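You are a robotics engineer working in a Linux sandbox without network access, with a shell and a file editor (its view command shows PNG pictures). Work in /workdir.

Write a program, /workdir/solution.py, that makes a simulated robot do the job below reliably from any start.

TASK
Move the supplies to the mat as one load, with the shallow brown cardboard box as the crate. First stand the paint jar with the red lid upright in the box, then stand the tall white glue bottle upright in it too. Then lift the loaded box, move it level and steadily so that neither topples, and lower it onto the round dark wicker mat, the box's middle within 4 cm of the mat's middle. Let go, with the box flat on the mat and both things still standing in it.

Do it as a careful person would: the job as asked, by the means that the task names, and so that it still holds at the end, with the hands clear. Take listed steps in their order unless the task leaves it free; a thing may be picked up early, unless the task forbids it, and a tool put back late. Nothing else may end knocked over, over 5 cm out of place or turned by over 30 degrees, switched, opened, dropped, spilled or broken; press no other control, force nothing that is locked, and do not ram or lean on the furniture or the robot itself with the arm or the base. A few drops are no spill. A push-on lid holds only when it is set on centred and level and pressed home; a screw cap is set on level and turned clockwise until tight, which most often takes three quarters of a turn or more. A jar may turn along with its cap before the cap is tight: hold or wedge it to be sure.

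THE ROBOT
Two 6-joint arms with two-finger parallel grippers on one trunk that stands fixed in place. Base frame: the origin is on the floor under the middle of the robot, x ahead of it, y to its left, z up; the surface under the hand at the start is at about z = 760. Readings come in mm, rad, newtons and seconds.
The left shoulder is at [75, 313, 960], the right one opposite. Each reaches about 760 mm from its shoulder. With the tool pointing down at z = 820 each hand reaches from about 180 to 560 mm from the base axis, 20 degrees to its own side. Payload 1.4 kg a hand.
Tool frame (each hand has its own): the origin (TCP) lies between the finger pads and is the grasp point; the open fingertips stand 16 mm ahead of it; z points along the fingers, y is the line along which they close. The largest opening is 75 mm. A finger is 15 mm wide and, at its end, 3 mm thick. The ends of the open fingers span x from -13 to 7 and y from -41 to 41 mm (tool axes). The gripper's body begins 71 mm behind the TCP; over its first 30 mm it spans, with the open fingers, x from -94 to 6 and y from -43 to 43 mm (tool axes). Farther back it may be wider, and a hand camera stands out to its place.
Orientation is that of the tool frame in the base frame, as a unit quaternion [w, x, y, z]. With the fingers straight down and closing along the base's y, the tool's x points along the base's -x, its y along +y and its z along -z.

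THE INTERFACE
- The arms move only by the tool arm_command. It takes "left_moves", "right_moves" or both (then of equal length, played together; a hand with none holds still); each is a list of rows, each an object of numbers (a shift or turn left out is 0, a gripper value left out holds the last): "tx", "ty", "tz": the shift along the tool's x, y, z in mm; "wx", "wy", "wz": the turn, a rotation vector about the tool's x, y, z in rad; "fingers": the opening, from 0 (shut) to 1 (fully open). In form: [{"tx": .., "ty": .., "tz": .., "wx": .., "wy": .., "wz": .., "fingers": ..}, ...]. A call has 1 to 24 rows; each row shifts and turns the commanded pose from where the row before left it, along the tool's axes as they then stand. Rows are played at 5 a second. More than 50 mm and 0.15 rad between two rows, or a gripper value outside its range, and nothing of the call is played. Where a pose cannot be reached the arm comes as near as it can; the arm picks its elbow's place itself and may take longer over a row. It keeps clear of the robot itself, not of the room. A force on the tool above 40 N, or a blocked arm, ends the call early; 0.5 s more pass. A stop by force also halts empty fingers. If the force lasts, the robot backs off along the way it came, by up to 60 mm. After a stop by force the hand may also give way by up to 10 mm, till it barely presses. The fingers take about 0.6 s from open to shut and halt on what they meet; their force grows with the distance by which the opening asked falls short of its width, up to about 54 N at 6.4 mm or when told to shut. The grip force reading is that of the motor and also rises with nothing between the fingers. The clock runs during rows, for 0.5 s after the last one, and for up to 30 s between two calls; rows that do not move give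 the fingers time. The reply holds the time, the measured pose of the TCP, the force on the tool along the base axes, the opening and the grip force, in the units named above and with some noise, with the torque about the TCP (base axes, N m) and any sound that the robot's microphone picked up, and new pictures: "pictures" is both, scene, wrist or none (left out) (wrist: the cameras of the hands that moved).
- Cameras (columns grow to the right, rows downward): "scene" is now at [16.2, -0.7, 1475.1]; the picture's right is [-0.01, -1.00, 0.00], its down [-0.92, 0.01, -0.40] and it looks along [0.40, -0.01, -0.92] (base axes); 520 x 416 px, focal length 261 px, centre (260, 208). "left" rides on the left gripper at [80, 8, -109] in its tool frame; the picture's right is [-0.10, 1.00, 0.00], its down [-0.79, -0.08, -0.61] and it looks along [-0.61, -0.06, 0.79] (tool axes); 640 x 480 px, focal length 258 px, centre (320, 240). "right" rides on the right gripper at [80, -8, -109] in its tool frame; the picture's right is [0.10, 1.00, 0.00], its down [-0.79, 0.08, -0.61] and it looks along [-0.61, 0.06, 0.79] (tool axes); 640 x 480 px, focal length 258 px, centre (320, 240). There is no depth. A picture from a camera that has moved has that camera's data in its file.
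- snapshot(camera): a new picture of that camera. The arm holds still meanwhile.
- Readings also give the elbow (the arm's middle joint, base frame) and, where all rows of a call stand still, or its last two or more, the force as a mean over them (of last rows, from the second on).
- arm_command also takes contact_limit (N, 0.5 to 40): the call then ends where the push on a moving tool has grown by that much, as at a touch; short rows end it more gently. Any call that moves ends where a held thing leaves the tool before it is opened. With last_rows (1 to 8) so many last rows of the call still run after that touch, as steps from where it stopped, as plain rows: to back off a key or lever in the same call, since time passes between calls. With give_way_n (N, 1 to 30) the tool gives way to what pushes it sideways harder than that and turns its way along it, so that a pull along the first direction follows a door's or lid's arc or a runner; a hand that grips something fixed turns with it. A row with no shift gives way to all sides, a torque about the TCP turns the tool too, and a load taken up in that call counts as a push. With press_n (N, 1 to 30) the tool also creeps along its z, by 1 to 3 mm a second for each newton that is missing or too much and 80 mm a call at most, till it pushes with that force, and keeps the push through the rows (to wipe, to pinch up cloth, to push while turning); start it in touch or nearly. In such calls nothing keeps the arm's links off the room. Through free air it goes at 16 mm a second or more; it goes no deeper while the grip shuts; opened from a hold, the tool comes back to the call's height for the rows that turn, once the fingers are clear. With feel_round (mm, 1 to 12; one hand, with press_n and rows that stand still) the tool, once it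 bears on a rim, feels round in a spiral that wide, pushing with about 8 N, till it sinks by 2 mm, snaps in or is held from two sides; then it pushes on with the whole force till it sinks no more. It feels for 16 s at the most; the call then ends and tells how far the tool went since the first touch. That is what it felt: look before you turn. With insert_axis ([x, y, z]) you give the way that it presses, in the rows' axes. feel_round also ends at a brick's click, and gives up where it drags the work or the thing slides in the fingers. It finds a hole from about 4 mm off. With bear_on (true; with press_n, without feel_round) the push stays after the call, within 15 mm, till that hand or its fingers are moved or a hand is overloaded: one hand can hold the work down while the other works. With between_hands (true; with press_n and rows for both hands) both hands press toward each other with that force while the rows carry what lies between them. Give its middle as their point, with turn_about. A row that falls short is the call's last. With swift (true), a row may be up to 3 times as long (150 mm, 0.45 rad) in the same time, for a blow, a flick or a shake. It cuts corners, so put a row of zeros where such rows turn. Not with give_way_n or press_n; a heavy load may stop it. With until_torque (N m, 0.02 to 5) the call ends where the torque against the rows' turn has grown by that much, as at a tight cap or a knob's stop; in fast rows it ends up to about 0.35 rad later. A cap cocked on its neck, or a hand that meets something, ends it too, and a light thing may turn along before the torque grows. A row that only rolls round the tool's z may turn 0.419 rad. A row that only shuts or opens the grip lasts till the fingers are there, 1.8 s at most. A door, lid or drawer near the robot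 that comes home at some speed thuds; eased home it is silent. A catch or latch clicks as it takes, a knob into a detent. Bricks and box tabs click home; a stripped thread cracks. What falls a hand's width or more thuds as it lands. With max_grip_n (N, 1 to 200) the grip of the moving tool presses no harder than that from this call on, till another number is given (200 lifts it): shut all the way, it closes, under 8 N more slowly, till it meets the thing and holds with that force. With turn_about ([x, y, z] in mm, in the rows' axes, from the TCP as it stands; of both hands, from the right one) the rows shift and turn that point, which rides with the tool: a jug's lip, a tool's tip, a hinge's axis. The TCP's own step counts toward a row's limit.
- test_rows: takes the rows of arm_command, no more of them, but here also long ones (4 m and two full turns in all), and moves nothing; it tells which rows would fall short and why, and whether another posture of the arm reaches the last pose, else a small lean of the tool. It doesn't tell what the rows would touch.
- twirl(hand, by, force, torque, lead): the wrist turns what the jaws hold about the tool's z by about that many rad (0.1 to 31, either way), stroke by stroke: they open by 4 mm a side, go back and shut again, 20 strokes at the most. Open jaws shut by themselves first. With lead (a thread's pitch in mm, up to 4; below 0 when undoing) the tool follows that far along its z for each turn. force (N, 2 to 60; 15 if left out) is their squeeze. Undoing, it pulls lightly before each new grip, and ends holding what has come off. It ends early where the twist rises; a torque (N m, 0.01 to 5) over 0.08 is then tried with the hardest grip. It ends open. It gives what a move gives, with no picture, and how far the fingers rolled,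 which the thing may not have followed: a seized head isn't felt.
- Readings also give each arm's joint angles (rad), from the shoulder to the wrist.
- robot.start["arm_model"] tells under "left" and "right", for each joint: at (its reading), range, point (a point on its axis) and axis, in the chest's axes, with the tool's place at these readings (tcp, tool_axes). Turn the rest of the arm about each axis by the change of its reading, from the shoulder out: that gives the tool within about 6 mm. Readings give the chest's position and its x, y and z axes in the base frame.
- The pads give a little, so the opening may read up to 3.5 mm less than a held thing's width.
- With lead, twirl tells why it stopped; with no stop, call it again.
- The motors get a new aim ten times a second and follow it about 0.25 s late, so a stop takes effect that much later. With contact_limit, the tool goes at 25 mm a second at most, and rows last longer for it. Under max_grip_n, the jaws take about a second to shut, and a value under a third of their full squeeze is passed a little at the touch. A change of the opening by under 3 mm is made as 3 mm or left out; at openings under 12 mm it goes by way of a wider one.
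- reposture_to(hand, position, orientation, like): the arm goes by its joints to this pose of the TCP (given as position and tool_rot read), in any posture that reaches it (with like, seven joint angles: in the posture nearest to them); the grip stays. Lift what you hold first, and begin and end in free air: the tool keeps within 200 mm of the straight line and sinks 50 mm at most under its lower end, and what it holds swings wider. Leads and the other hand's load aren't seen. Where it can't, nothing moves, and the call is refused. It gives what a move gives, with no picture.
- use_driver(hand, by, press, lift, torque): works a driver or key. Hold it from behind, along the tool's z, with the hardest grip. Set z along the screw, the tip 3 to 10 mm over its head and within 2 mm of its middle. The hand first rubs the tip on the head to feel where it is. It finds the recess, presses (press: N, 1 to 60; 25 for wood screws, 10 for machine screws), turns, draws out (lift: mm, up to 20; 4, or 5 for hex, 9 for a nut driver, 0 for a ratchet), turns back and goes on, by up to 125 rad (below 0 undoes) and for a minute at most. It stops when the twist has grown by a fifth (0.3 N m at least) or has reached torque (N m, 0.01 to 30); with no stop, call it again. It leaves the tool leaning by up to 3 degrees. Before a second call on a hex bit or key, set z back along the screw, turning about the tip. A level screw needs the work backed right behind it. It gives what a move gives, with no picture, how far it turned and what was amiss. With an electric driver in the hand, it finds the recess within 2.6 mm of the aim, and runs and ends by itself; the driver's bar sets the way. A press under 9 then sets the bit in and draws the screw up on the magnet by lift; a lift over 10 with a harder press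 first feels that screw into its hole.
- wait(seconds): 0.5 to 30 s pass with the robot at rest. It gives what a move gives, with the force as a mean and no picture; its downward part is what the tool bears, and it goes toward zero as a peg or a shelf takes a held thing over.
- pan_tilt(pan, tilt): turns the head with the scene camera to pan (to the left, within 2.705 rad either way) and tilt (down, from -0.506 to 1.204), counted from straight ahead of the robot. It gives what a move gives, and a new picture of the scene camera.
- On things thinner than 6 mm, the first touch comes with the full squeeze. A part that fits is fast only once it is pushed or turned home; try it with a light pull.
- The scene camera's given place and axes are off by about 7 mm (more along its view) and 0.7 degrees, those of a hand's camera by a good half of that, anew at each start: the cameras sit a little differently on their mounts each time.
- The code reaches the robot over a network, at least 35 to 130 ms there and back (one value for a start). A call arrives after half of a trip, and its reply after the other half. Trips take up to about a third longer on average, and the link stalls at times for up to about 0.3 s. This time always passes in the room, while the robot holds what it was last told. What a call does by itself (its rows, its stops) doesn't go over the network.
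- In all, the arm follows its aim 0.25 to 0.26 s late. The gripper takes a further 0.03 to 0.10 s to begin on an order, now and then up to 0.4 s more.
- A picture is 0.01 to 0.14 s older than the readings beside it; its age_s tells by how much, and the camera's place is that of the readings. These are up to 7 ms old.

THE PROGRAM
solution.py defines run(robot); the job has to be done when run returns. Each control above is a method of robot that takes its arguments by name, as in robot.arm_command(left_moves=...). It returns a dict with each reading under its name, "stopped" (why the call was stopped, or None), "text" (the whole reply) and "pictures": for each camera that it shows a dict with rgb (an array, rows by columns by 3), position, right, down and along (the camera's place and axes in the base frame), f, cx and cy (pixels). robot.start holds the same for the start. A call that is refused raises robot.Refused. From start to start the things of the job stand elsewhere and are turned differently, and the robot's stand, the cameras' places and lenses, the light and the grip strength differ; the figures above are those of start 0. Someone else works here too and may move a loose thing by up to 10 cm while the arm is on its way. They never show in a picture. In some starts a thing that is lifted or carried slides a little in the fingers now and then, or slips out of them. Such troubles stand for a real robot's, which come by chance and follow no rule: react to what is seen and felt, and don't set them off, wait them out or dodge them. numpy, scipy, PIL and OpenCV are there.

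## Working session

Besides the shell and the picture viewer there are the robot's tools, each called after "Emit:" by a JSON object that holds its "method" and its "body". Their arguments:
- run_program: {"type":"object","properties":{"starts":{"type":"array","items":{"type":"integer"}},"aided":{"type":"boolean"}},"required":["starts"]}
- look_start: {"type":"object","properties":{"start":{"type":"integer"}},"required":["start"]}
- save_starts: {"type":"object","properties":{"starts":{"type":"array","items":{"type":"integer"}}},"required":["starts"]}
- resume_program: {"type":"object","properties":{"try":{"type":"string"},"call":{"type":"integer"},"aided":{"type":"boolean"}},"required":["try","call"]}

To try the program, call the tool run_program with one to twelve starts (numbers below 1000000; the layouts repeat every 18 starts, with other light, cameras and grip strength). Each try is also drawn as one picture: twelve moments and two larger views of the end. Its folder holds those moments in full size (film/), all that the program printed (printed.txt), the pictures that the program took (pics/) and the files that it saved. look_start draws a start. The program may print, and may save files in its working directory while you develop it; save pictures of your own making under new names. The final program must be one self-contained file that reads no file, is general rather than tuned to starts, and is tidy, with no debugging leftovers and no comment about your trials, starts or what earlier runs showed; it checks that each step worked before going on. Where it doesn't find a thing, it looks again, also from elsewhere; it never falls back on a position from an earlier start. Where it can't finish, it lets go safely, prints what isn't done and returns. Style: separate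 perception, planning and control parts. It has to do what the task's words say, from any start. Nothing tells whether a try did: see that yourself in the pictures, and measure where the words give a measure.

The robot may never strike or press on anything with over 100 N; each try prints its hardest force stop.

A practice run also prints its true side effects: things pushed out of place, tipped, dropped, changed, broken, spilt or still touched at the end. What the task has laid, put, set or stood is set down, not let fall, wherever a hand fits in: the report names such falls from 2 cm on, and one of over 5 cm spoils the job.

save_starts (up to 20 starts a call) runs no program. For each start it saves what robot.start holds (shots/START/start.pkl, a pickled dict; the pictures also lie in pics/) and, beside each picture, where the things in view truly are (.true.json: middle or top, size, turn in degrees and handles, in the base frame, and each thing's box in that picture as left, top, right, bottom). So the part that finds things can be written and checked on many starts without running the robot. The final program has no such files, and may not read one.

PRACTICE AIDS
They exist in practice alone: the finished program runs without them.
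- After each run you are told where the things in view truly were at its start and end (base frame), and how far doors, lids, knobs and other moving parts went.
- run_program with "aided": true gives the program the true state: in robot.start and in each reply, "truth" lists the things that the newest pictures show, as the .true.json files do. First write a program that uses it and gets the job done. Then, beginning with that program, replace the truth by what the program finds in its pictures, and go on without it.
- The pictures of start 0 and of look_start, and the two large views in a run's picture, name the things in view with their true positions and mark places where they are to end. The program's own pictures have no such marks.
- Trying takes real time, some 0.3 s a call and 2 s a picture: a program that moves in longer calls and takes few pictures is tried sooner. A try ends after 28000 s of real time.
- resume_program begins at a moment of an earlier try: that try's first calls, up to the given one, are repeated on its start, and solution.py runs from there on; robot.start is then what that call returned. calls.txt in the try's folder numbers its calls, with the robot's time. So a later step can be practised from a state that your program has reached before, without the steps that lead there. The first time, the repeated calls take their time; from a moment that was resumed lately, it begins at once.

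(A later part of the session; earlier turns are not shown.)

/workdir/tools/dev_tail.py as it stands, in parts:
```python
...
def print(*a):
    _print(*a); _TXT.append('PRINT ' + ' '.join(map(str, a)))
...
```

```bash
cd /workdir; cat src/d_control.py; cat src/e_job.py
```

```text
# ======================================================================================
# Control
# ======================================================================================

STILL = {"tx": 0.0}


class Arm:
    """One arm, moved in true poses although its joints are soft and its readings biased."""

    STIFFNESS = np.array([80, 80, 80, 10, 10, 10]) * 1e3              # N mm per rad
    FRICTION = np.array([0.003, 0.008, 0.006, 0.005, 0.005, 0.004])   # rad of lag
    MOST_TRIM = 0.03                                                  # rad
    ROW_TIME = 0.2

    def __init__(self, robot, side):
        self.robot, self.side = robot, side
        self.chain = Chain(robot.start, side)
        self.bias = np.zeros(6)       # the step from the pose read to the true pose
        self.mount = None             # the camera in the tool frame ...
        self.mount_proof = -np.inf    # ... and how many points of the fingers bore that out
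        self.weight = 0.0             # of what the hand holds ...
        self.weight_at = np.zeros(3)  # ... and where it acts, in the tool frame
        self.borne = 0.0              # how much of that weight the arm is told to bear
        self.trim = np.zeros((2, 6))  # learnt joint offsets: always, and for a borne weight
        self._take(robot.start)
        self.command = self.read

    @property
    def pose(self):
        return nudged(self.read, self.bias)

    @property
    def holds(self):
        return self.width > 1 and self.squeeze > 15

    def _take(self, reply):
        def reading(key):
            return reply[f"{self.side}_{key}"]

        w, x, y, z = reading("tool_rot")
        self.read = make_pose(reading("position"), Rotation.from_quat([x, y, z, w]).as_matrix())
        self.joints = self.chain.solve(
            self.read, np.array(reading("joint angles"))[Chain.JOINTS], bounded=False)[0]
        self.width, self.squeeze = reading("width"), reading("gripper_force")

    def _offset(self, joints, borne):
        """What has to be added to the joint angles for the arm to come to rest at them."""
        pose, slopes = self.chain.forward(joints)
        lift = np.array([0, 0, self.weight])
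        torques = slopes.T @ np.r_[lift, np.cross(pose[:3, :3] @ self.weight_at, lift)]
        return self.trim[0] + borne * (self.trim[1] + torques / self.STIFFNESS)

    def _lag(self):
        """How far the joints trail their command, apart from what is known to hold them back."""
        aim = self.chain.solve(self.command, self.joints, bounded=False)[0]
        return aim - self.joints - self._offset(self.joints, self.borne)

    def _play(self, rows, **options):
        for first in range(0, len(rows), 24):
            reply = self.robot.arm_command(
                **{f"{self.side}_moves": rows[first:first + 24]}, **options)
            self._take(reply)
            if reply["stopped"] or "out of reach" in reply["text"]:
                self.command = self.read
                raise Setback(reply["stopped"] or f"the {self.side} hand fell short")
        return reply

    def _rows_to(self, aim):
        local = step_between(np.eye(4), inverse(self.command) @ aim)
        count = int(max(np.linalg.norm(local[:3]) / 49, np.linalg.norm(local[3:]) / 0.145)) + 1
        rows = []
        for _ in range(count):
            rows.append(dict(zip(("tx", "ty", "tz", "wx", "wy", "wz"), (local / count).tolist())))
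            local[:3] = local[:3] @ rotation(local[3:] / count)
        self.command = aim
        return rows

    def move(self, goal, speed=200.0, borne=None, touching=False):
        """Go smoothly to a true pose, and meanwhile take up or give away the held weight."""
        borne = self.borne if borne is None else borne
        start, end = self.read, nudged(goal, -self.bias)
        length = max(distance(start, end), 330 * np.linalg.norm(step_between(start, end)[3:]),
                     10 * self.weight * abs(borne - self.borne))
        count = max(int(np.ceil(1.5 * length / speed / self.ROW_TIME)), 3)
        joints, lag = self.joints, self._lag()
        drag = np.clip(lag, -self.FRICTION, self.FRICTION)
        strain = lag - drag
        rows = []
        for time in np.arange(1, count + 1) / count:
            share = time * time * (3 - 2 * time)
            before, joints = joints, self.chain.solve(
                self.chain.between(start, end, share), joints)[0]
            drag = np.clip(drag + 2 * (joints - before), -self.FRICTION, self.FRICTION)
            offset = self._offset(joints, self.borne + share * (borne - self.borne))
            rows += self._rows_to(
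                self.chain.forward(joints + offset + drag + (1 - share) * strain)[0])
        self.borne = borne
        self._play(rows + [STILL])
        if not touching:
            lag = self._lag()
            self.trim[int(borne > 0)] += lag - np.clip(lag, -self.FRICTION, self.FRICTION)
            self.trim = np.clip(self.trim, -self.MOST_TRIM, self.MOST_TRIM)

    def is_at(self, goal, within, angle=1.5 * DEG):
        step = step_between(self.pose, goal)
        return np.linalg.norm(step[:3]) < within and np.linalg.norm(step[3:]) < angle

    def hover(self, spot, yaw):
        self.move(plan_hover(self.chain, spot, yaw))

    def rise(self):
        """Go straight up until the fingers are free, and on to the height for travel."""
        if self.pose[2, 3] < TRAVEL_Z - 70:
            self.move(raised(self.pose, 60), 80)
        if self.pose[2, 3] < TRAVEL_Z - 10:
            self.hover(self.pose[:3, 3], facing(self.pose))

    def touch_down(self):
        """Sink in small steps, bearing no weight, until the hand no longer follows."""
        start = self.pose
        for _ in range(15):
            before = self.pose[2, 3]
            self.move(at_height(start, before - 6), 30, borne=0, touching=True)
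            if before - self.pose[2, 3] < 2:
                break

    def relax(self):
        """Stop pushing on whatever the hand touches."""
        self.borne = 0.0
        self._play(self._rows_to(self.chain.forward(self.joints + self.trim[0])[0]) + [STILL])

    def wait(self, seconds):
        self._take(self.robot.wait(seconds=seconds))

    def grip(self, opening, force=200):
        self._play([{"fingers": opening / FULL_OPENING}] + [STILL] * 2, max_grip_n=force)

    def expect_weight(self, weight, centre):
        self.weight, self.weight_at = weight, transform(inverse(self.pose), centre)
        self.trim[1] = 0

    def view(self):
        """A new picture of the hand's camera, placed where the hand is believed to be."""
        view = View(self._play([STILL], pictures="wrist")["pictures"][self.side])
        if self.squeeze < 10:
            tool, proof = fit_fingers(view, self.read, self.width)
            if proof > self.mount_proof + 10:
                self.mount, self.mount_proof = inverse(tool) @ view.camera, proof
        view.camera = self.pose @ self.mount
        mask_gripper(view, self.pose, self.width)
        return view

    def correct(self, view):
        """Take over the hand's true pose from its fitted camera."""
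        self.bias = step_between(self.read, view.camera @ inverse(self.mount))


# ======================================================================================
# The job
# ======================================================================================

HEAD_POSES = ((0.0, 1.0), (0.2, 1.15), (-0.2, 0.85))
PARKS = {"left": tool_pose((200, 600, TRAVEL_Z), 60 * DEG, 30 * DEG),
         "right": tool_pose((200, -580, TRAVEL_Z), -60 * DEG, 30 * DEG)}
LOOKOUTS = (("left", 380), ("left", 120), ("right", -200))  # hand, y
VEERS = (0.0, 25 * DEG, -25 * DEG)  # a step that is tried again comes from another side
ROUNDS = 14
MOST_OFF_MIDDLE = 28.0              # the task allows 40; the rest is for errors of measurement
UNDONE = {"jar": "the jar does not stand in the box",
          "bottle": "the bottle does not stand in the box",
          "box": "the box is not on the middle of the mat",
          "check": "no close look has shown both supplies standing in the box"}
GRIPS = {"jar": (55, 65, 40), "bottle": (25, 33, 40), "box": (1, 5, 200)}  # widths, force


class Job:
    def __init__(self, robot):
        self.robot = robot
        self.arms = {side: Arm(robot, side) for side in ("left", "right")}
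        self.arm = self.arms["left"]     # the one at work
        self.things = {}                 # their poses, by name
        self.held = {}                   # the same in the tool frame; the gripped one first
        self.origin = None               # where that one was taken from
        self.steps = [*SUPPLIES, "box"]  # not yet seen to be done
        self.strayed = set()             # what left the fingers elsewhere than planned
        self.setbacks = 0                # since the last step that worked

    # ---- seeing ----

    def park(self):
        for side, arm in self.arms.items():
            if distance(arm.pose, PARKS[side]) > 50:
                arm.rise()
                arm.move(PARKS[side])

    def survey(self):
        """Find the four things afresh: with the head, and failing that with the hands."""
        self.park()
        self.things = {}
        for pan, tilt in HEAD_POSES:
            view = View(self.robot.pan_tilt(pan=pan, tilt=tilt)["pictures"]["scene"])
            self.seek_missing(view)
            self.things.update(observe(view, self.things, HEAD_DOUBT))
            if len(self.things) == len(SHAPES):
                return
        for side, y in LOOKOUTS:
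            self.overlook(side, (430, y))
            view = self.arm.view()
            self.things.update(observe(view, self.things, WIDE_DOUBT))
            self.seek_missing(view)
            self.park()
            if len(self.things) == len(SHAPES):
                return
        raise Setback("not in sight: " + ", ".join(without(SHAPES, *self.things)))

    def seek_missing(self, view):
        for name in ("mat", "box") + SUPPLIES:
            if name not in self.things:
                pose = seek(view, self.things, name)
                if pose is not None:
                    self.things[name] = pose

    def look(self, *needed, rough=False):
        """Bring the things and the hand's true pose up to date; tell if any has been moved."""
        view = self.arm.view()
        if self.held:
            self.follow_load(view)
        doubts = (WIDE_DOUBT,) if rough else (HAND_DOUBT, WIDE_DOUBT)
        seen = observe(view, without(self.things, *self.held), *doubts)
        for name in needed:
            if name not in seen:
                raise Setback(f"the {self.arm.side} hand does not see the {name}")
        if seen:
            self.arm.correct(view)
        moved = any(distance(self.things[name], seen[name]) > 15 for name in seen)
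        self.things.update(seen)
        self.things.update({name: self.arm.pose @ pose for name, pose in self.held.items()})
        return moved

    def follow_load(self, view):
        """Note how the load now sits in the fingers, and mask it in the picture."""
        slide = fit_load(view, self.arm.pose, self.held)
        if slide is None:
            raise Setback(f"the {self.gripped} is not seen in the fingers")
        self.held = {name: slide @ pose for name, pose in self.held.items()}
        if inverse(self.held[self.gripped])[2, 3] > GRASP_HEIGHTS[self.gripped] + 14:
            raise Setback(f"the {self.gripped} has slid down to the fingertips")
        for name, pose in self.held.items():
            view.paint(view.blocked, transform(self.arm.pose @ pose, SHAPES[name].solid))

    def overlook(self, side, spot):
        """Set a hand to work: open it and let it face a spot from behind and above."""
        self.arm = self.arms[side]
        self.arm.grip(FULL_OPENING)
        yaw = self.veer / 2
        x, y = spot[:2] - 130 * np.array([np.cos(yaw), np.sin(yaw)])
        self.arm.hover((max(x, 270), y), yaw)

    def inspect_box(self, side):
        """Make sure from close by that both supplies stand in the box."""
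        self.overlook(side, self.things["bottle"][:3, 3])
        self.look("box", *SUPPLIES, rough=True)
        if not all(in_box(self.things, name) for name in SUPPLIES):
            raise Setback("the box is not loaded")

    # ---- handling ----

    @property
    def gripped(self):
        return next(iter(self.held))

    @property
    def veer(self):
        return VEERS[self.setbacks % len(VEERS)]

    def reach_for(self, name, grasp):
        """Come down on a thing stage by stage; False if something was moved meanwhile."""
        top = SHAPES[name].solid[:, 2].max() - grasp[2, 3]
        tool = self.things[name] @ grasp
        self.arm.hover(tool[:3, 3], facing(tool))
        if self.look(name):
            return False
        for height, within in ((top + 35, 5.0), (0, 3.0)):
            for _ in range(3):
                self.arm.move(raised(self.things[name] @ grasp, height), 120 if height else 60)
                if self.look(name):
                    self.arm.rise()
                    return False
                if self.arm.is_at(raised(self.things[name] @ grasp, height), within):
                    break
        return True

    def seize(self, *names):
        """Shut the fingers on the first of some things that are lifted together."""
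        self.origin = self.things[names[0]]
        self.held = {name: inverse(self.arm.pose) @ self.things[name] for name in names}
        self.arm.grip(0, GRIPS[self.gripped][2])
        self.check_hold()
        self.look()
        self.arm.expect_weight(*weight_of(self.things, names))

    def check_hold(self):
        narrowest, widest, _ = GRIPS[self.gripped]
        if not (self.arm.holds and narrowest < self.arm.width < widest):
            raise Setback(f"the {self.gripped} is not firmly in the fingers")

    def bring(self, pose, speed, **options):
        """Move the gripped thing to a pose."""
        self.arm.move(pose @ inverse(self.held[self.gripped]), speed, **options)
        self.check_hold()

    def set_down(self, pose):
        """Lower the gripped thing until what is under it bears it, and let go."""
        self.bring(raised(pose, 10), 70)
        self.bring(raised(pose, -2), 40, borne=0, touching=True)
        self.arm.touch_down()
        self.open_up()

    def open_up(self):
        self.arm.relax()
        self.arm.grip(PINCH_OPENING if "box" in self.held else FULL_OPENING)
        self.held = {}
        self.arm.rise()

    def let_go(self):
        """After a setback, put down whatever is still in the fingers, as near as may be."""
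        if not self.held:
            return
        self.strayed.add(self.gripped)
        self.arm.wait(0.5)
        if self.arm.holds and self.gripped in SUPPLIES:
            grasp = inverse(self.held[self.gripped])
            place = plan_landing(self.things, self.gripped, grasp,
                                 self.arm.pose @ inverse(grasp), self.origin)
            over = raised(place, 45) @ grasp
            if self.arm.pose[2, 3] > over[2, 3]:
                self.arm.move(at_height(over, self.arm.pose[2, 3]), 110)
                self.arm.move(over, 90)
        if self.arm.holds:
            self.arm.touch_down()
        self.open_up()

    # ---- steps ----

    def stow(self, name):
        """Stand a supply in the box."""
        self.strayed.discard(name)
        self.overlook("left", (self.things["box"] + self.things[name])[:3, 3] / 2)
        self.look("box", rough=True)
        chain = self.arm.chain
        for _ in range(4):
            grasps = plan_grasps(chain, self.things, name, self.veer)
            plan = plan_place(chain, self.things, name, grasps)
            if plan is None:
                raise Setback(f"no way to bring the {name} to the box")
            if self.reach_for(name, plan[0]):
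                break
        else:
            raise Setback(f"the {name} does not stay put")
        self.seize(name)
        self.bring(raised(self.origin, 15), 50, borne=1)
        for _ in range(4):
            grasp, here = inverse(self.held[name]), self.arm.pose @ self.held[name]
            plan = plan_place(chain, self.things, name, [grasp])
            route = plan and plan_route(
                chain, self.things, name, grasp, here, self.things["box"] @ plan[1])
            if not route:
                raise Setback(f"no free way for the {name}")
            for tool in route:
                self.bring(tool @ inverse(grasp), 110)
                if self.look():
                    break
            else:
                break
        self.set_down(self.things["box"] @ plan[1])

    def goal_of_box(self):
        return upright(self.things["mat"][:3, 3] + [0, 0, MAT_HEIGHT], heading(self.things["box"]))

    def carry(self):
        """Lift the loaded box and set it down on the mat."""
        self.inspect_box("right")
        self.arm.grip(PINCH_OPENING)
        for _ in range(4):
            pinch = plan_pinch(self.arm.chain, self.things, -1, self.goal_of_box())
            if pinch is None:
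                raise Setback("no way to take hold of the box")
            if self.reach_for("box", pinch):
                break
        else:
            raise Setback("the box does not stay put")
        self.seize("box", *SUPPLIES)
        yaw, spot = heading(self.origin), self.origin[:3, 3].copy()
        self.bring(upright(spot + [0, 0, 10], yaw), 40, borne=1, touching=True)
        spot[2] = TABLE_Z + BOX_LIFT
        for _ in range(14):
            self.bring(upright(spot, yaw), 50)
            self.look()
            way = np.r_[self.things["mat"][:2, 3] - spot[:2], 0]
            if np.linalg.norm(way) < 6:
                break
            if self.arm.is_at(upright(spot, yaw) @ inverse(self.held["box"]), 8, 2 * DEG):
                spot += way / np.ceil(np.linalg.norm(way) / 80)
        self.set_down(upright([*spot[:2], TABLE_Z + MAT_HEIGHT], yaw))

    def left_to_do(self):
        steps = [name for name in SUPPLIES if name in self.strayed or not in_box(self.things, name)]
        if distance(self.things["box"], self.goal_of_box()) > MOST_OFF_MIDDLE:
            steps.append("box")
        return steps

    def advance(self):
        """Look at the table and do the next step; True once a close look shows all done."""
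        self.let_go()
        self.survey()
        steps = self.left_to_do()
        self.steps = steps or ["check"]
        if not steps:
            self.inspect_box("right")
            return not self.left_to_do()
        if steps[0] == "box":
            self.carry()
        else:
            self.stow(steps[0])
        self.setbacks = 0
        return False

    def withdraw(self):
        self.let_go()
        self.park()
        return True

    def attempt(self, step):
        """What a step returns, or False after a setback."""
        try:
            return step()
        except (Setback, self.robot.Refused) as setback:
            self.setbacks += 1
            print("Setback:", str(setback).split(";")[0])
            return False


def run(robot):
    job = Job(robot)
    done = any(job.attempt(job.advance) for _ in range(ROUNDS))
    clear = any(job.attempt(job.withdraw) for _ in range(3))
    if done:
        print("Done: the box is on the mat, and the jar and the bottle stand in it.")
    else:
        print("Not done:", "; ".join(UNDONE[step] for step in job.steps))
    if not clear:
        print("Not done: the hands could not be taken clear.")
```

```bash
cd /workdir; cat src/b_perception.py; cat tools/dev_tail.py; cat tools/build.sh
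```

```text
# ======================================================================================
# Perception
# ======================================================================================

def ramp(value, zero, one):
    return np.clip((value - zero) / (one - zero), 0, 1)


def sample(image, pixels):
    flat = np.clip(pixels, -1e4, 1e4).astype(np.float32)
    return cv2.remap(image, flat[..., 0], flat[..., 1], cv2.INTER_LINEAR,
                     borderMode=cv2.BORDER_REPLICATE)


class View:
    """One picture: its camera, and for each tell-tale colour how well every pixel shows it."""

    def __init__(self, picture):
        u, _, vt = np.linalg.svd(np.array([picture[k] for k in ("right", "down", "along")]).T)
        self.camera = make_pose(picture["position"], u @ vt)
        self.focal = picture["f"]
        self.centre = np.array([picture["cx"], picture["cy"]]) - 0.5
        self.size = np.array(picture["rgb"].shape[1::-1])
        rgb = cv2.GaussianBlur(picture["rgb"].astype(np.float32), (0, 0), 0.7)
        self.colour = (rgb + 3) / (self._white(rgb) + 3)
        self.shows = self._classified(self.colour, burnt=ramp(rgb[..., 0], 240, 250))
        self.blocked = np.zeros(self.size[::-1], np.uint8)  # by the hand or what it holds

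    @staticmethod
    def _white(rgb):
        """The picture's own white, taken from the brighter grey pixels."""
        pixels = rgb[::3, ::3].reshape(-1, 3) + 1
        grey = pixels[pixels.min(1) > 0.72 * pixels.max(1)]
        tinted = grey[grey.max(1) < 251]
        if len(tinted) < 100:
            return np.percentile(pixels, 75, axis=0).astype(np.float32)
        tint = np.median(tinted[tinted.sum(1) >= np.median(tinted.sum(1))], axis=0)
        return tint / tint.mean() * np.percentile(grey.mean(1), 75)

    @staticmethod
    def _classified(colour, burnt):
        def ratios(image):
            red, green, blue = np.moveaxis(np.log(image), 2, 0)
            return red - green, green - blue, image.mean(2)

        rg, gb, light = ratios(colour)
        soft_rg, soft_gb, soft_light = ratios(cv2.GaussianBlur(colour, (0, 0), 2))
        matt = cv2.morphologyEx(light, cv2.MORPH_OPEN, np.ones((5, 5)))  # without highlights
        lit = ramp(light, 0.06, 0.1)
        dim = ramp(matt, 0.68, 0.5) * ramp(np.abs(soft_gb), 0.22, 0.15)
        return {
            "card": (ramp(gb, 0.18, 0.3) * np.maximum(ramp(rg, 0.08, 0.15), burnt)
                     * ramp(rg - gb, 0.2, 0.05) * ramp(light, 0.1, 0.16)),
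            "red": ramp(rg - np.abs(gb), 0.15, 0.4) * lit,
            "purple": ramp(-gb, 0.14, 0.35) * ramp(rg, 0.04, 0.15) * lit,
            "wicker": (dim * ramp(soft_light, 0.1, 0.15)
                       * ramp(soft_rg, 0.02, 0.07) * ramp(soft_rg, 0.4, 0.3)),
            "dim": dim,
            "dark": -np.log(light + 0.05),
        }

    def project(self, points):
        """The pixels of points in the base frame, and their depths."""
        local = transform(inverse(self.camera), points)
        depth = local[..., 2]
        return local[..., :2] / np.maximum(depth, 1)[..., None] * self.focal + self.centre, depth

    def contains(self, pixels, margin=4):
        return ((pixels > margin) & (pixels < self.size - 1 - margin)).all(-1)

    def paint(self, mask, corners, border=5):
        """Mark in the mask what a convex solid covers."""
        pixels, depth = self.project(corners)
        if (depth > 10).sum() >= 3:
            hull = cv2.convexHull(np.rint(pixels[depth > 10].clip(-5e3, 5e3)).astype(np.int32))
            cv2.fillConvexPoly(mask, hull, 1)
            cv2.polylines(mask, [hull], True, 1, border)

    def outline(self, corners, gap=4.0):
        """Points along the silhouette of a convex solid, and its outward normals there."""
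        pixels, depth = self.project(corners)
        ahead = np.flatnonzero(depth > 10)
        if len(ahead) < 3:
            return np.zeros((0, 3)), np.zeros((0, 2))
        first = ahead[cv2.convexHull(pixels[ahead].astype(np.float32), returnPoints=False)[:, 0]]
        second = np.roll(first, -1)
        along = pixels[second] - pixels[first]
        length = np.linalg.norm(along, axis=1) + 1e-9
        normals = np.c_[along[:, 1], -along[:, 0]] / length[:, None]
        normals *= np.sign(((pixels[first] - pixels[first].mean(0)) * normals).sum())
        travelled = np.r_[0, np.cumsum(length)]
        marks = np.arange(gap / 2, travelled[-1], gap)
        side = np.searchsorted(travelled, marks) - 1
        share = (marks - travelled[side]) / length[side]
        a, b = first[side], second[side]
        share = (share * depth[a] / (share * depth[a] + (1 - share) * depth[b]))[:, None]
        return corners[a] * (1 - share) + corners[b] * share, normals[side]

    def edges(self, colour, pixels, normals, reach):
        """Where the colour ends near each pixel, sought along its normal, and if it does."""
        def line(middle, offsets):
            return middle[:, None] + offsets[None, :, None] * normals[:, None]

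        offsets = np.arange(-reach - 4, reach + 5.0)
        shown = sample(self.shows[colour], line(pixels, offsets))
        drop = (shown[:, :-8] + shown[:, 1:-7] + shown[:, 2:-6]
                - shown[:, 6:-2] - shown[:, 7:-1] - shown[:, 8:]) / 3
        drop += 0.1 * (shown[:, 3:-5] - shown[:, 5:-3])
        offsets = offsets[4:-4]
        best = np.argmax(drop * (1 - 0.3 * np.abs(offsets) / reach), axis=1)
        rough = pixels + offsets[best, None] * normals

        fine = np.arange(-3, 3.01, 0.5)
        profile = sample(self.colour, line(rough, fine))
        change = np.einsum("ijk,ik->ij", np.diff(profile, axis=1), profile[:, -1] - profile[:, 0])
        weight = np.maximum(change, 0) ** 3 + 1e-12
        shift = weight @ (fine[1:] + fine[:-1]) / 2 / weight.sum(1)
        return rough + shift[:, None] * normals, drop[np.arange(len(best)), best] > 0.5


@dataclass
class Body:
    """A shape to be fitted in a picture, starting from where it is believed to be."""
    shape: Shape
    pose: np.ndarray
    doubt: np.ndarray          # how far its shift and turn may be off
    hidden_by: list = field(default_factory=list)
    visible: int = 0           # points of its outline that are in view
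    matched: int = 0           # those that lie on an edge of its colour

    @property
    def agreement(self):
        return self.matched / max(self.visible, 1)

    @property
    def found(self):
        return self.matched >= max(4, self.shape.share * self.visible - 2)


def doubt(across, up=0.0, tilt=0.0, yaw=0.0):
    return np.diag(np.array([across, across, up, tilt, tilt, yaw], float))


HEAD_DOUBT = doubt(7, 9, 0.7 * DEG, 0.7 * DEG)
HAND_DOUBT = doubt(4, 2, DEG, DEG)             # shortly after the hand was last located ...
WIDE_DOUBT = doubt(12, 12, 4 * DEG, 4 * DEG)   # ... and after a long way


def trace(view, body, reach):
    """Pair points of a body's outline with edges in the picture."""
    hidden = view.blocked.copy()
    for other in body.hidden_by:
        view.paint(hidden, transform(other.pose, other.shape.solid))
    body.visible = 0
    pairs = []
    for colour, corners, roughness in body.shape.parts:
        covered = hidden.copy()
        for other_colour, other, _ in body.shape.parts:
            if other_colour == colour and other is not corners:
                view.paint(covered, transform(body.pose, other), border=1)
        points, normals = view.outline(transform(body.pose, corners))
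        pixels, depth = view.project(points)
        clear = view.contains(pixels)
        if clear.any():
            clear &= sample(covered, (pixels + normals)[None])[0] == 0
        if not clear.any():
            continue
        body.visible += int(clear.sum())
        edge, good = view.edges(colour, pixels[clear], normals[clear], reach)
        good &= view.contains(edge) & (sample(hidden, edge[None])[0] == 0)
        slack = np.hypot(1, roughness * view.focal / depth[clear])
        local = transform(inverse(body.pose), points[clear])
        pairs.append(np.c_[local, normals[clear], edge, slack][good])
    return np.vstack(pairs + [np.zeros((0, 8))])


def misfit(view, body, pairs):
    """How far each traced point lies from its edge, and how that changes as it moves."""
    points, normals, slack = transform(body.pose, pairs[:, :3]), pairs[:, 3:5], pairs[:, 7]
    pixels, depth = view.project(points)
    error = ((pixels - pairs[:, 5:7]) * normals).sum(1) / slack
    slope = np.c_[view.focal * normals, -((pixels - view.centre) * normals).sum(1)]
    return points, error, slope @ view.camera[:3, :3].T / (np.maximum(depth, 1) * slack)[:, None]


def align(view, camera_doubt, bodies, reaches):
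    """Move the camera and the bodies, within their doubts, until outlines and edges agree."""
    spread = block_diag(camera_doubt, *(body.doubt for body in bodies))
    camera, poses = view.camera, [body.pose for body in bodies]
    state = np.zeros(len(spread))
    for reach in reaches:
        traces = [trace(view, body, reach) for body in bodies]
        for turn in range(4):
            scale = max(reach / (3 + 1.2 * turn), 0.6)
            normal, pull = np.eye(len(state)), state.copy()
            for index, (body, pairs) in enumerate(zip(bodies, traces), 1):
                points, error, slope = misfit(view, body, pairs)
                rows = np.zeros((len(error), len(state)))
                rows[:, 6 * index:6 * index + 6] = np.c_[
                    slope, np.cross(points - body.pose[:3, 3], slope)]
                rows[:, :6] = -np.c_[slope, np.cross(points - view.camera[:3, 3], slope)]
                rows = rows @ spread
                weight = 1 / (1 + (error / scale) ** 2) / (2 * scale) ** 2
                normal += rows.T @ (rows * weight[:, None])
                pull += rows.T @ (weight * error)
                body.matched = int((np.abs(error) < 1.5).sum())
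            state -= np.linalg.solve(normal, pull)
            steps = (spread @ state).reshape(-1, 6)
            view.camera = nudged(camera, steps[0])
            for body, pose, step in zip(bodies, poses, steps[1:]):
                body.pose = nudged(pose, step)


def search(view, shape, xs, ys, z):
    """The upright pose within the x and y ranges at which a shape shows best, and how well."""
    places = grid(np.arange(*xs, shape.pitch), np.arange(*ys, shape.pitch), [z])
    shows = view.shows[shape.colour] * (view.blocked == 0)
    shows = cv2.GaussianBlur(shows.astype(np.float32), (0, 0), 0.8)

    def probe(points, yaw):
        pixels, depth = view.project(places[:, None] + points @ rotation([0, 0, yaw]).T)
        column, row = np.moveaxis(np.clip(np.rint(pixels), 0, view.size - 1).astype(int), 2, 0)
        return shows[row, column] * (view.contains(pixels, 0) & (depth > 10))

    best, best_score = None, -1.0
    for yaw in shape.yaws:
        around = np.minimum(probe(shape.low, yaw), probe(shape.high, yaw))
        score = probe(shape.inside, yaw).mean(1) - around.mean(1)
        if score.max() > best_score:
            best, best_score = upright(places[score.argmax()], yaw), float(score.max())
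    return best, best_score


def fit_fingers(view, tool, opening):
    """The tool's pose as its camera sees the fingers, and how many points bear that out."""
    parts = [("dark", corners[span], 0.1) for corners in finger_corners(opening)
             for span in (slice(0, 5), slice(3, 8))]
    body = Body(Shape(parts), tool, doubt(4, 4))
    align(view, doubt(0), [body], (18, 10, 5, 3, 3))
    return (body.pose, body.matched) if body.matched >= 80 else (tool, 0)


def mask_gripper(view, tool, opening):
    for corners in finger_corners(opening) + [grid((-94, 8), (-46, 46), (-62, -100))]:
        view.paint(view.blocked, transform(tool, corners))


def fit_load(view, tool, held):
    """How the held things have slid between the pads, as a pose in the tool frame, or None."""
    parts = [(colour, transform(pose, corners), roughness)
             for name, pose in held.items() for colour, corners, roughness in SHAPES[name].parts]
    shape = Shape(parts, share=min(SHAPES[name].share for name in held))
    play = block_diag(tool[:3, :3], tool[:3, :3]) @ np.diag([4, 1, 5, DEG, 2 * DEG, DEG / 3])
    bodies = [Body(shape, raised(tool, -sag), play) for sag in (0, 0, 15, 30, 42)]
    align(view, doubt(0), bodies[:1], (8, 5, 3, 3))
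    if bodies[0].agreement < 0.8:
        for body in bodies[1:]:
            align(view, doubt(0), [body], (28, 18, 10, 5, 3))
    best = max(bodies, key=lambda body: body.agreement + 0.12 * (body is bodies[0]))
    return inverse(tool) @ best.pose if best.found else None


def in_box(things, name):
    return bool((np.abs(transform(inverse(things["box"]), things[name][:3, 3])[:2])
                 < BOX_HALF).all())


def share_on_mat(things, name):
    """How much of a thing's foot lies over the mat."""
    if "mat" not in things or name == "mat":
        return 0.0
    foot = transform(things[name], box_border(-10, 0) if name == "box" else ring(20, 0, 8))
    return float((np.linalg.norm((foot - things["mat"][:3, 3])[:, :2], axis=1) < MAT_RADIUS).mean())


def rested(things, name):
    """A thing's pose, put at the height of what it stands on."""
    if name in SUPPLIES and "box" in things and in_box(things, name):
        return at_height(things[name], things["box"][2, 3] + BOX_FLOOR)
    share = share_on_mat(things, name)
    return at_height(things[name], TABLE_Z + MAT_HEIGHT * (0 if share == 0 else max(share, 0.5)))


def bodies_of(view, things, across):
    """The things as bodies to fit, each with its doubt and with those that may hide it."""
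    bodies = {}
    for name, pose in things.items():
        unsure = doubt(across, yaw=2 * DEG * (name == "box"))
        if 0 < share_on_mat(things, name) < 1 or lean(pose) > 0.5 * DEG:
            unsure += doubt(0, 3, 2 * DEG)
        bodies[name] = Body(SHAPES[name], pose, unsure)

    def rank(name):
        away = np.linalg.norm((things[name] - view.camera)[:2, 3])
        return {"mat": 2, "box": 1}.get(name, 0), away

    for name, body in bodies.items():
        body.hidden_by = [bodies[other] for other in things if rank(other) < rank(name)]
    return bodies


def seek(view, things, name, span=None):
    """Search a picture for one thing, around its last place or all over the table."""
    xs, ys, z = (150, 760), (-620, 640), TABLE_Z
    if span:
        x, y, z = things[name][:3, 3]
        xs, ys = (x - span, x + span), (y - span, y + span)
    pose, score = search(view, SHAPES[name], xs, ys, z)
    partly_seen = span and name not in SUPPLIES
    if score < (0.15 if partly_seen else 0.5):
        return None
    things = {**things, name: pose}
    things[name] = rested(things, name)
    body = bodies_of(view, things, 12)[name]
    align(view, doubt(0), [body], (14, 8, 5, 3))
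    sure = body.matched >= max(50, 0.75 * body.visible) if partly_seen else body.found
    return body.pose if sure else None


def fit_things(view, camera_doubt, things):
    """Fit the camera and the things to a picture; in wide doubt the big things go first."""
    bodies = bodies_of(view, things, 4)
    if camera_doubt is WIDE_DOUBT:
        align(view, camera_doubt, list(without(bodies, *SUPPLIES).values()), (36, 24, 12, 6))
    align(view, camera_doubt, list(bodies.values()), (14, 8, 5, 3, 3))
    return bodies


def observe(view, things, *camera_doubts):
    """The things that a picture shows, at their places; one that has moved is sought anew."""
    camera, attempts = view.camera, []
    for camera_doubt in camera_doubts:
        view.camera = camera
        bodies = fit_things(view, camera_doubt, things)
        strays = [name for name, body in bodies.items() if body.visible >= 8 and not body.found]
        if not strays:
            break
        attempts.append((strays, camera_doubt))
    else:
        strays, camera_doubt = min(attempts, key=lambda attempt: len(attempt[0]))
        view.camera = camera
        steady = without(things, *strays)
        fit_things(view, camera_doubt, steady)
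        for name in strays:
            pose = seek(view, things, name, span=130)
            if pose is not None:
                steady[name] = pose
        bodies = fit_things(view, camera_doubts[0], steady)
    return {name: body.pose for name, body in bodies.items() if body.found}


# ---------------- development only ----------------
import pickle, traceback, sys
np.set_printoptions(precision=1, suppress=True, linewidth=200)
_N = {'gift box': 'box', 'wicker mat': 'mat', 'barn red paint jar': 'jar', 'glue bottle': 'bottle'}
_LOG, _TXT, _TRUTH = [], [], {}
_JOB = []
def _note(r):
    for t in r.get('truth', []):
        if t['name'] in _N and 'centre' in t: _TRUTH[_N[t['name']]] = t
class _Spy:
    def __init__(s, robot):
        s._r = robot; s.start = robot.start; s.Refused = robot.Refused; s.t = 0; s.last = robot.start
        _LOG.append(('start', {}, robot.start, None)); _note(robot.start)
    def __getattr__(s, k):
        def call(**a):
            r = getattr(s._r, k)(**a); _note(r); s.t = r['time_s']; s.last = r
            st = None
            if _JOB:
                j = _JOB[0]
                st = {sd: dict(command=a_.command, borne=a_.borne, weight=a_.weight, weight_at=a_.weight_at.copy(), trim=a_.trim.copy(), bias=a_.bias.copy()) for sd, a_ in j.arms.items()}
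            _LOG.append((k, a, r, st))
            if r['stopped']: _TXT.append('   STOPPED ' + r['stopped'])
            return r
        return call
def _tr(names):
    return ' | '.join('%s %s y%.0f t%s z%.0f' % (n, np.array(_TRUTH[n]['centre'][:2]), _TRUTH[n]['yaw'], _TRUTH[n]['tilt'], _TRUTH[n]['foot_top_z'][0]) for n in names if n in _TRUTH)
_move, _grip, _observe, _jinit, _look = Arm.move, Arm.grip, observe, Job.__init__, Job.look
def _jinit2(self, robot):
    _jinit(self, robot); _JOB[:] = [self]
def _move2(self, goal, *a, **k):
    try: _move(self, goal, *a, **k)
    finally:
        e = step_between(goal, self.pose)
        _TXT.append('%3d %5.1f %s %-9s to %s err %s %s w %.1f/%.0f b%d %s' % (len(_LOG) - 1, self.robot.t, self.side[0], sys._getframe(1).f_code.co_name, goal[:3, 3].round(), e[:3], e[3:] / DEG, self.width, self.squeeze, self.borne, _tr(list(_JOB[0].held)[:1])))
def _grip2(self, *a, **k):
    try: _grip(self, *a, **k)
    finally: _TXT.append('%3d %5.1f %s grip %s w %.1f/%.0f %s' % (len(_LOG) - 1, self.robot.t, self.side[0], a, self.width, self.squeeze, _tr(['jar', 'bottle', 'box'])))
_LAST = []
_fit_things = fit_things
def fit_things(*a, **k):
    b = _fit_things(*a, **k); _LAST.append(b); return b
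def observe(view, *a, **k):
    _LAST.clear()
    seen = _observe(view, *a, **k)
    def d(n, b):
        s = '%s %d/%d' % (n, b.matched, b.visible)
        if n in _TRUTH and b.found:
            t = _TRUTH[n]; c = transform(b.pose, [0, 0, t['size'][2] / 2])
            s += ' %s' % (c - t['centre']).round()
        if lean(b.pose) > 0.01: s += ' lean %s' % (b.pose[:2, 2] / DEG)
        return s
    _TXT.append("%3d       see%s " % (len(_LOG) - 1, "*" * (len(_LAST) - 1)) + '; '.join(d(n, b) for n, b in _LAST[-1].items() if b.visible) + (' FIRST ' + str({n: (b.matched, b.visible) for n, b in _LAST[0].items()}) if len(_LAST) > 1 else ''))
    _LOG[-1] = _LOG[-1] + (dict(camera=view.camera, bodies={n: b.pose for n, b in _LAST[-1].items()}, gripper=np.packbits(view.blocked)),)
    return seen
def _look2(self, *a, **k):
    try: return _look(self, *a, **k)
    finally:
        if self.held:
            n = self.gripped; p = self.things[n]; t = _TRUTH.get(n)
            _TXT.append('          held %s lean %s' % ((transform(p, [0, 0, t['size'][2] / 2]) - t['centre']).round() if t else '', p[:2, 2] / DEG))
            if len(_LOG[-1]) > 4: _LOG[-1][4]['bodies'].update({n: self.things[n] for n in self.held})
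        _TXT.append('            bias %s %s' % (self.arm.bias[:3], self.arm.bias[3:] / DEG))
_fit_load = fit_load
def fit_load(view, tool, held):
    r = _fit_load(view, tool, held)
    _TXT.append('          slide None' if r is None else '          slide %s %s' % (r[:3, 3], step_between(np.eye(4), r)[3:] / DEG))
    return r
Job.__init__, Arm.move, Arm.grip, Job.look = _jinit2, _move2, _grip2, _look2
_print = print
def print(*a):
    _print(*a); _TXT.append('PRINT ' + ' '.join(map(str, a)))
_run = run
def run(robot):
    _LOG.clear(); _TXT.clear(); _TRUTH.clear(); _JOB.clear()
    try: _run(_Spy(robot))
    except Exception:
        print(traceback.format_exc()[-900:])
    finally:
        open('trace.txt', 'w').write('\n'.join(_TXT) + '\n')
        pickle.dump(_LOG, open('log.pkl', 'wb'))
#!/bin/bash
cd /workdir
cat src/a_head.py src/b_perception.py src/c_planning.py src/d_control.py src/e_job.py > view/final.py
if [ "$1" = final ]; then cp view/final.py solution.py; else cat view/final.py tools/dev_tail.py > solution.py; fi
python -m py_compile solution.py && wc -l view/final.py
```

```bash
cd /workdir; ls runs/020_start1011 runs/020_start1011/film; tail -30 runs/020_start1011/calls.txt | cut -c1-160; cat runs/020_start1011/printed.txt | head -20
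```

```text
runs/020_start1011:
calls.txt
film
film.png
pics
printed.txt
solution.py

runs/020_start1011/film:
00_0s.png
01_19s.png
02_54s.png
03_75s.png
04_100s.png
05_126s.png
06_176s.png
07_216s.png
08_254s.png
09_290s.png
10_366s.png
11_403s.png
170 329.6 s pan_tilt
171 331.5 s arm_command
172 336.5 s arm_command
173 337.2 s arm_command
174 340.0 s arm_command
175 340.7 s arm_command
176 345.8 s arm_command
177 346.9 s pan_tilt
178 348.7 s arm_command
179 353.7 s arm_command
180 354.4 s arm_command
181 358.2 s arm_command
182 358.9 s arm_command
183 364.4 s arm_command
184 366.4 s arm_command
185 367.4 s pan_tilt
186 369.2 s arm_command
187 374.4 s arm_command
188 375.2 s arm_command
189 378.3 s arm_command
190 379.1 s arm_command
191 384.6 s arm_command
192 385.3 s arm_command
193 386.3 s pan_tilt
194 388.2 s arm_command
195 393.2 s arm_command
196 394.0 s arm_command
197 396.7 s arm_command
198 397.4 s arm_command
199 402.5 s arm_command
Setback: the bottle has slid down to the fingertips
Setback: the box is not seen in the fingers
Setback: the left hand does not see the bottle
Setback: the left hand does not see the bottle
Setback: the left hand does not see the bottle
Setback: the left hand does not see the bottle
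Setback: the left hand does not see the bottle
Setback: the left hand does not see the bottle
Setback: the left hand does not see the bottle
Setback: the left hand does not see the bottle
Setback: the left hand does not see the bottle
Setback: the left hand does not see the bottle
Not done: the bottle does not stand in the box; the box is not on the middle of the mat
```

View /workdir/runs/020_start1011/film.png

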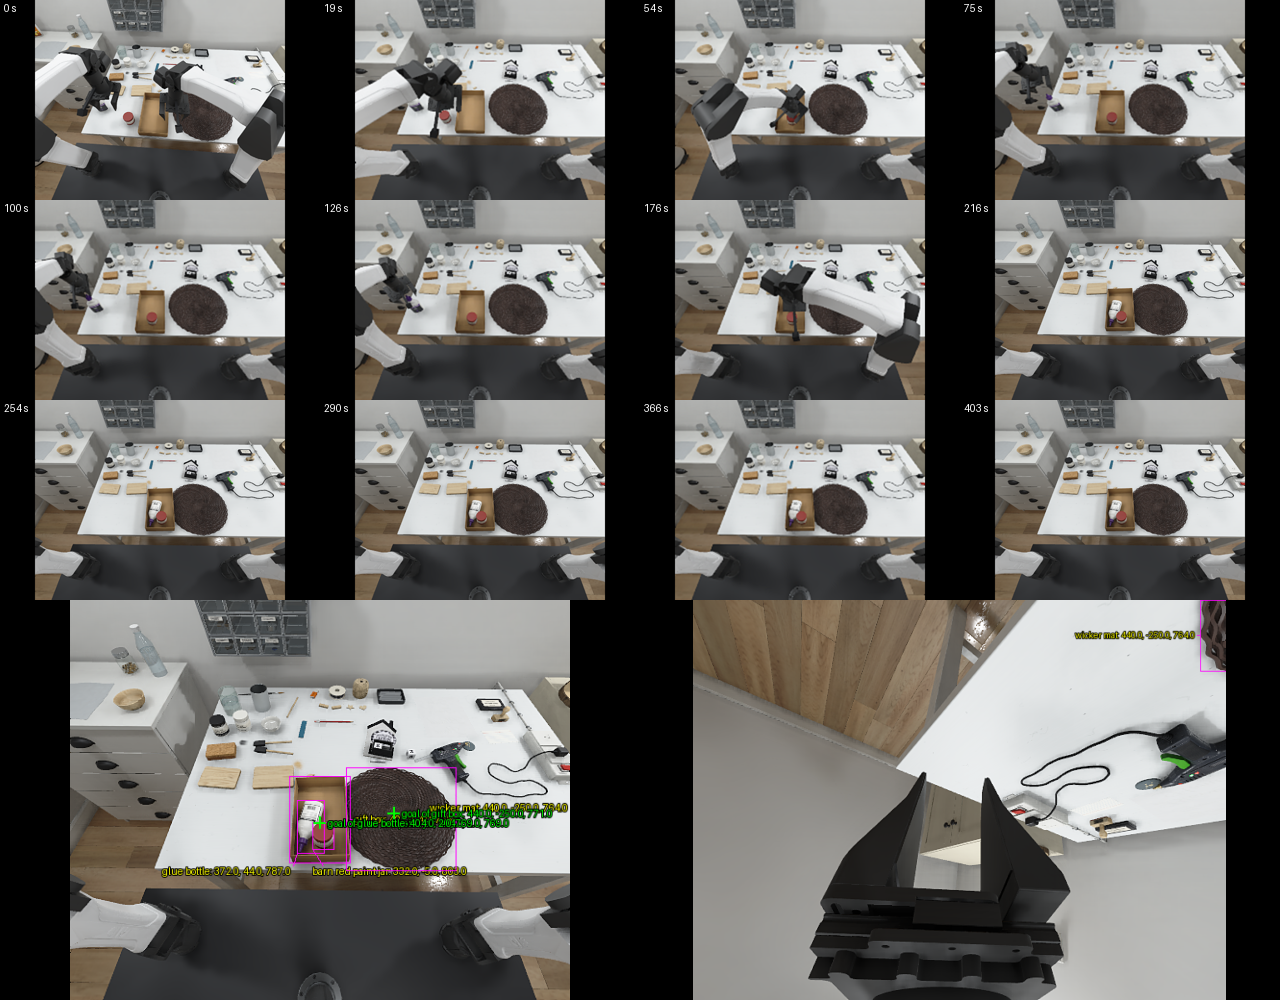

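```bash
cd /workdir; ls runs/020_start1011/pics | grep png | sed -n '45,80p' | tr '\n' ' '; echo; sed -n 104,124p runs/020_start1011/calls.txt | tr '\n' ';'; ls runs | tail -30 | tr '\n' ' '
```

```text
156_left.png 159_scene.png 162_left.png 164_left.png 168_scene.png 171_left.png 173_left.png 177_scene.png 180_left.png 182_left.png 185_scene.png 188_left.png 190_left.png 194_scene.png 197_left.png 199_left.png 203_scene.png 206_left.png 208_left.png 210_scene.png 213_left.png 215_left.png 219_scene.png 222_left.png 224_left.png 227_scene.png 230_left.png 232_left.png 
104 181.3 s arm_command;105 182.0 s arm_command;106 184.5 s arm_command;107 185.2 s arm_command;108 186.8 s arm_command;109 187.6 s arm_command;110 190.6 s arm_command;111 192.1 s arm_command;112 192.9 s arm_command;113 194.3 s arm_command;114 195.1 s arm_command;115 198.3 s arm_command;116 199.1 s arm_command;117 200.2 s wait;118 203.7 s arm_command;119 204.7 s arm_command;120 206.0 s arm_command;121 208.0 s arm_command;122 209.8 s arm_command;123 214.7 s arm_command;124 215.8 s pan_tilt;017_start317 017_start318 017_start319 017_start320 018_start321 018_start322 018_start323 018_start324 018_start325 018_start326 018_start327 018_start328 018_start329 018_start330 018_start331 018_start332 019_start326 019_start331 020_start1000 020_start1001 020_start1002 020_start1003 020_start1004 020_start1005 020_start1006 020_start1007 020_start1008 020_start1009 020_start1010 020_start1011 
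```

```bash
cd /workdir; ls runs/020_start1011/pics | grep png | tr '\n' ' ' | cut -c1-900; python - <<'E'
from PIL import Image
import glob
fs=sorted(glob.glob('runs/020_start1011/pics/*right.png'))
print(fs[-6:])
fs=fs[-4:]
f2=sorted(glob.glob('runs/020_start1000/pics/*right.png'))
print(f2[:12])
im=Image.new('RGB',(1280,960))
for i,f in enumerate(fs): im.paste(Image.open(f),((i%2)*640,(i//2)*480))
im.save('view/a.png')
E
```

```text
000_left.png 000_right.png 000_scene.png 007_scene.png 011_left.png 013_left.png 016_left.png 018_left.png 021_left.png 023_left.png 025_left.png 029_left.png 032_left.png 034_left.png 046_scene.png 050_left.png 052_left.png 055_left.png 057_left.png 060_left.png 062_left.png 066_left.png 083_scene.png 086_left.png 089_left.png 091_left.png 094_left.png 096_left.png 098_left.png 101_left.png 104_left.png 107_left.png 109_left.png 120_scene.png 123_right.png 127_right.png 129_right.png 131_right.png 134_right.png 137_right.png 139_right.png 142_right.png 151_scene.png 154_left.png 156_left.png 159_scene.png 162_left.png 164_left.png 168_scene.png 171_left.png 173_left.png 177_scene.png 180_left.png 182_left.png 185_scene.png 188_left.png 190_left.png 194_scene.png 197_left.png 199_left.png 203_scene.png 206_left.png 208_left.png 210_scene.png 213_left.png 215_left.png 219_scene.png 222_le
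['runs/020_start1011/pics/129_right.png', 'runs/020_start1011/pics/131_right.png', 'runs/020_start1011/pics/134_right.png', 'runs/020_start1011/pics/137_right.png', 'runs/020_start1011/pics/139_right.png', 'runs/020_start1011/pics/142_right.png']
['runs/020_start1000/pics/000_right.png', 'runs/020_start1000/pics/080_right.png', 'runs/020_start1000/pics/083_right.png', 'runs/020_start1000/pics/086_right.png', 'runs/020_start1000/pics/088_right.png', 'runs/020_start1000/pics/090_right.png', 'runs/020_start1000/pics/093_right.png', 'runs/020_start1000/pics/095_right.png', 'runs/020_start1000/pics/099_right.png', 'runs/020_start1000/pics/101_right.png', 'runs/020_start1000/pics/116_right.png', 'runs/020_start1000/pics/123_right.png']
```

View /workdir/view/a.png

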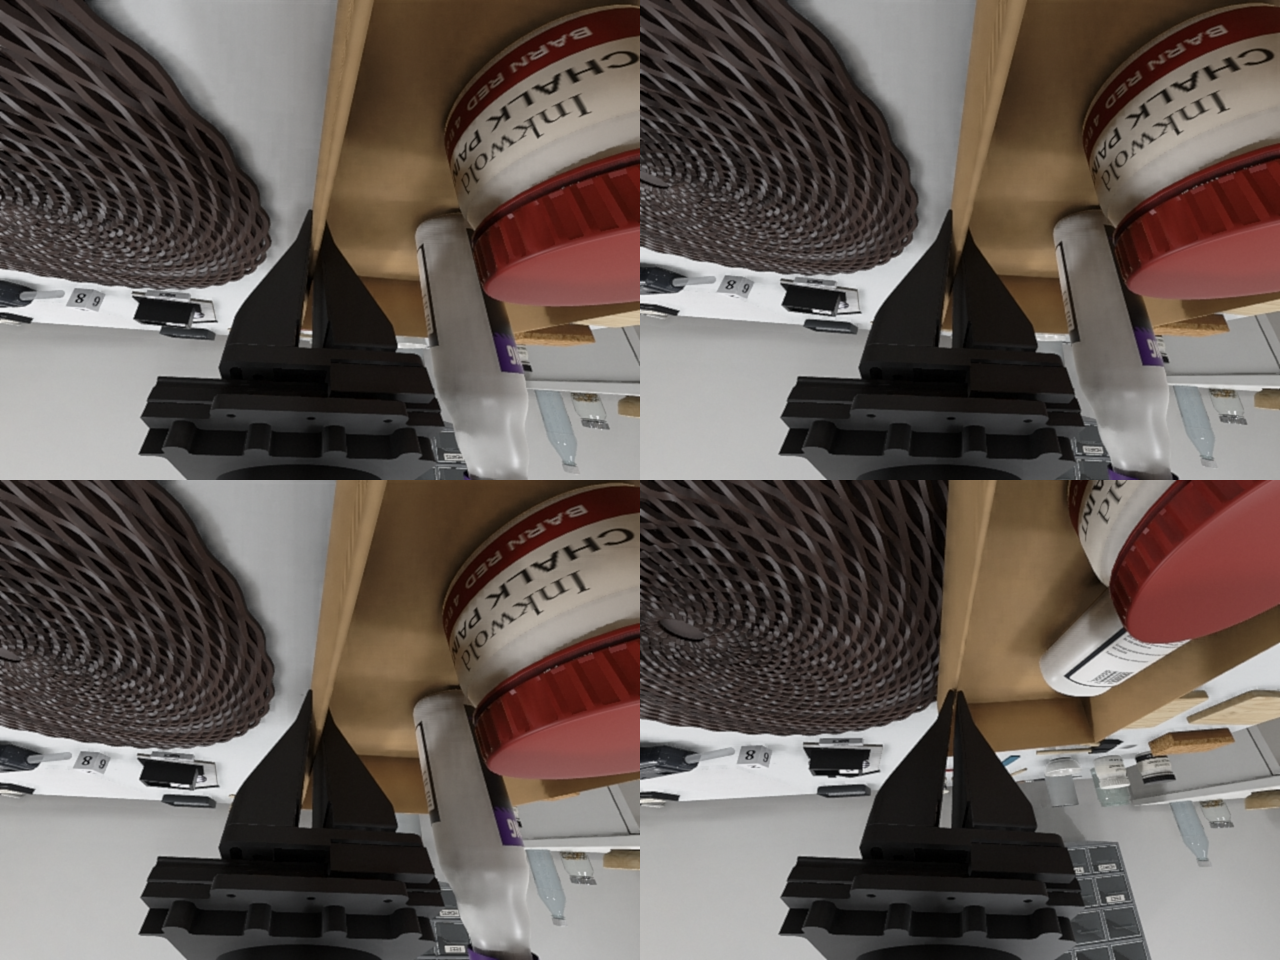

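```bash
cd /workdir; python - <<'E'
import json,glob,numpy as np
seen={}
for d in sorted(glob.glob('shots/*'),key=lambda s:int(s.split('/')[1])):
    s=int(d.split('/')[1])
    if s%18 in seen: continue
    T={}
    for f in glob.glob(d+'/**/*.true.json',recursive=True):
        j=json.load(open(f))
        for t in (j if isinstance(j,list) else j.get('things',j)):
            if isinstance(t,dict) and 'centre' in t: T[t['name']]=t
    seen[s%18]=T
for k in sorted(seen):
    T=seen[k]
    print(k,' | '.join('%s %s y%.0f'%(n[:4],np.round(T[n]['centre'][:2]),T[n]['yaw']) for n in ('glue bottle','barn red paint jar','gift box','wicker mat') if n in T))
print(seen[0]['glue bottle'])
print(seen[0]['gift box'])
E
python -c "import mujoco" ; python -c "import pybullet"; ls tools
```

```text
0 glue [472. 367.] y152 | barn [479. 198.] y74 | gift [401.  32.] y-11 | wick [ 490. -300.] y-90
1 glue [375. 310.] y-82 | barn [502. 238.] y70 | gift [490.  60.] y0 | wick [ 540. -250.] y-90
2 glue [396. 374.] y-125 | barn [381. 218.] y-1 | gift [440.  60.] y0 | wick [ 490. -250.] y-90
3 glue [411. 412.] y-71 | barn [339. 217.] y11 | gift [390.  60.] y0 | wick [ 440. -250.] y-90
4 glue [452. 352.] y114 | barn [316. 252.] y10 | gift [440.  10.] y0 | wick [ 490. -300.] y-90
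5 glue [452. 303.] y-68 | barn [399. 185.] y125 | gift [490.  10.] y0 | wick [ 540. -300.] y-90
6 glue [506. 174.] y40 | barn [412. 222.] y65 | gift [440.  10.] y0 | wick [ 490. -300.] y-90
7 glue [498. 359.] y20 | barn [536. 254.] y-39 | gift [490.  60.] y0 | wick [ 540. -250.] y-90
8 glue [490. 408.] y36 | barn [412. 253.] y-79 | gift [440. 110.] y0 | wick [ 490. -200.] y-90
9 glue [497. 376.] y-33 | barn [339. 250.] y101 | gift [420. 105.] y177 | wick [ 490. -200.] y-90
10 glue [325. 395.] y-170 | barn [373. 259.] y44 | gift [440. 110.] y0 | wick [ 490. -200.] y-90
11 glue [320. 439.] y-171 | barn [417. 308.] y-33 | gift [353. 133.] y-1 | wick [ 440. -200.] y-90
12 glue [463. 456.] y-144 | barn [412. 358.] y-51 | gift [490. 110.] y0 | wick [ 540. -200.] y-90
13 glue [542. 294.] y94 | barn [490. 163.] y89 | gift [490.  10.] y0 | wick [ 540. -300.] y-90
14 glue [482. 415.] y116 | barn [418. 223.] y30 | gift [440.  60.] y0 | wick [ 490. -250.] y-90
15 glue [415. 244.] y-57 | barn [299. 176.] y99 | gift [390.  10.] y0 | wick [ 440. -300.] y-90
16 glue [424. 379.] y66 | barn [474. 282.] y-81 | gift [440. 110.] y0 | wick [ 490. -200.] y-90
17 glue [392. 380.] y-41 | barn [476. 242.] y-177 | gift [440.  60.] y0 | wick [ 490. -250.] y-90
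{'name': 'glue bottle', 'centre': [472.0, 367.0, 847.0], 'size': [66.0, 42.0, 175.0], 'yaw': 152.0, 'tilt': 0, 'foot_top_z': [760.0, 935.0], 'box': [259, 258, 281, 355]}
{'name': 'gift box', 'centre': [401.0, 32.0, 790.0], 'size': [280.0, 170.0, 60.0], 'yaw': -11.0, 'tilt': 0, 'foot_top_z': [760.0, 820.0], 'box': [0, 183, 144, 338]}
base_dev.py
build.sh
calib.py
cls.py
col.py
collect.py
dev_tail.py
dims.py
ed.py
fingers.py
kin.py
list.py
mk_carry.py
show.py
stiff.py
sumup.sh
t_carry.py
t_cls.py
t_hover.py
t_moved.py
t_plan.py
t_replay.py
t_search.py
t_surv.py
t_tilt.py
t_trim.py
t_wrist.py
tip_tail.py
vis.py
zoom.pyTraceback (most recent call last):
  File "<string>", line 1, in <module>
    import pybullet
ModuleNotFoundError: No module named 'pybullet'
```

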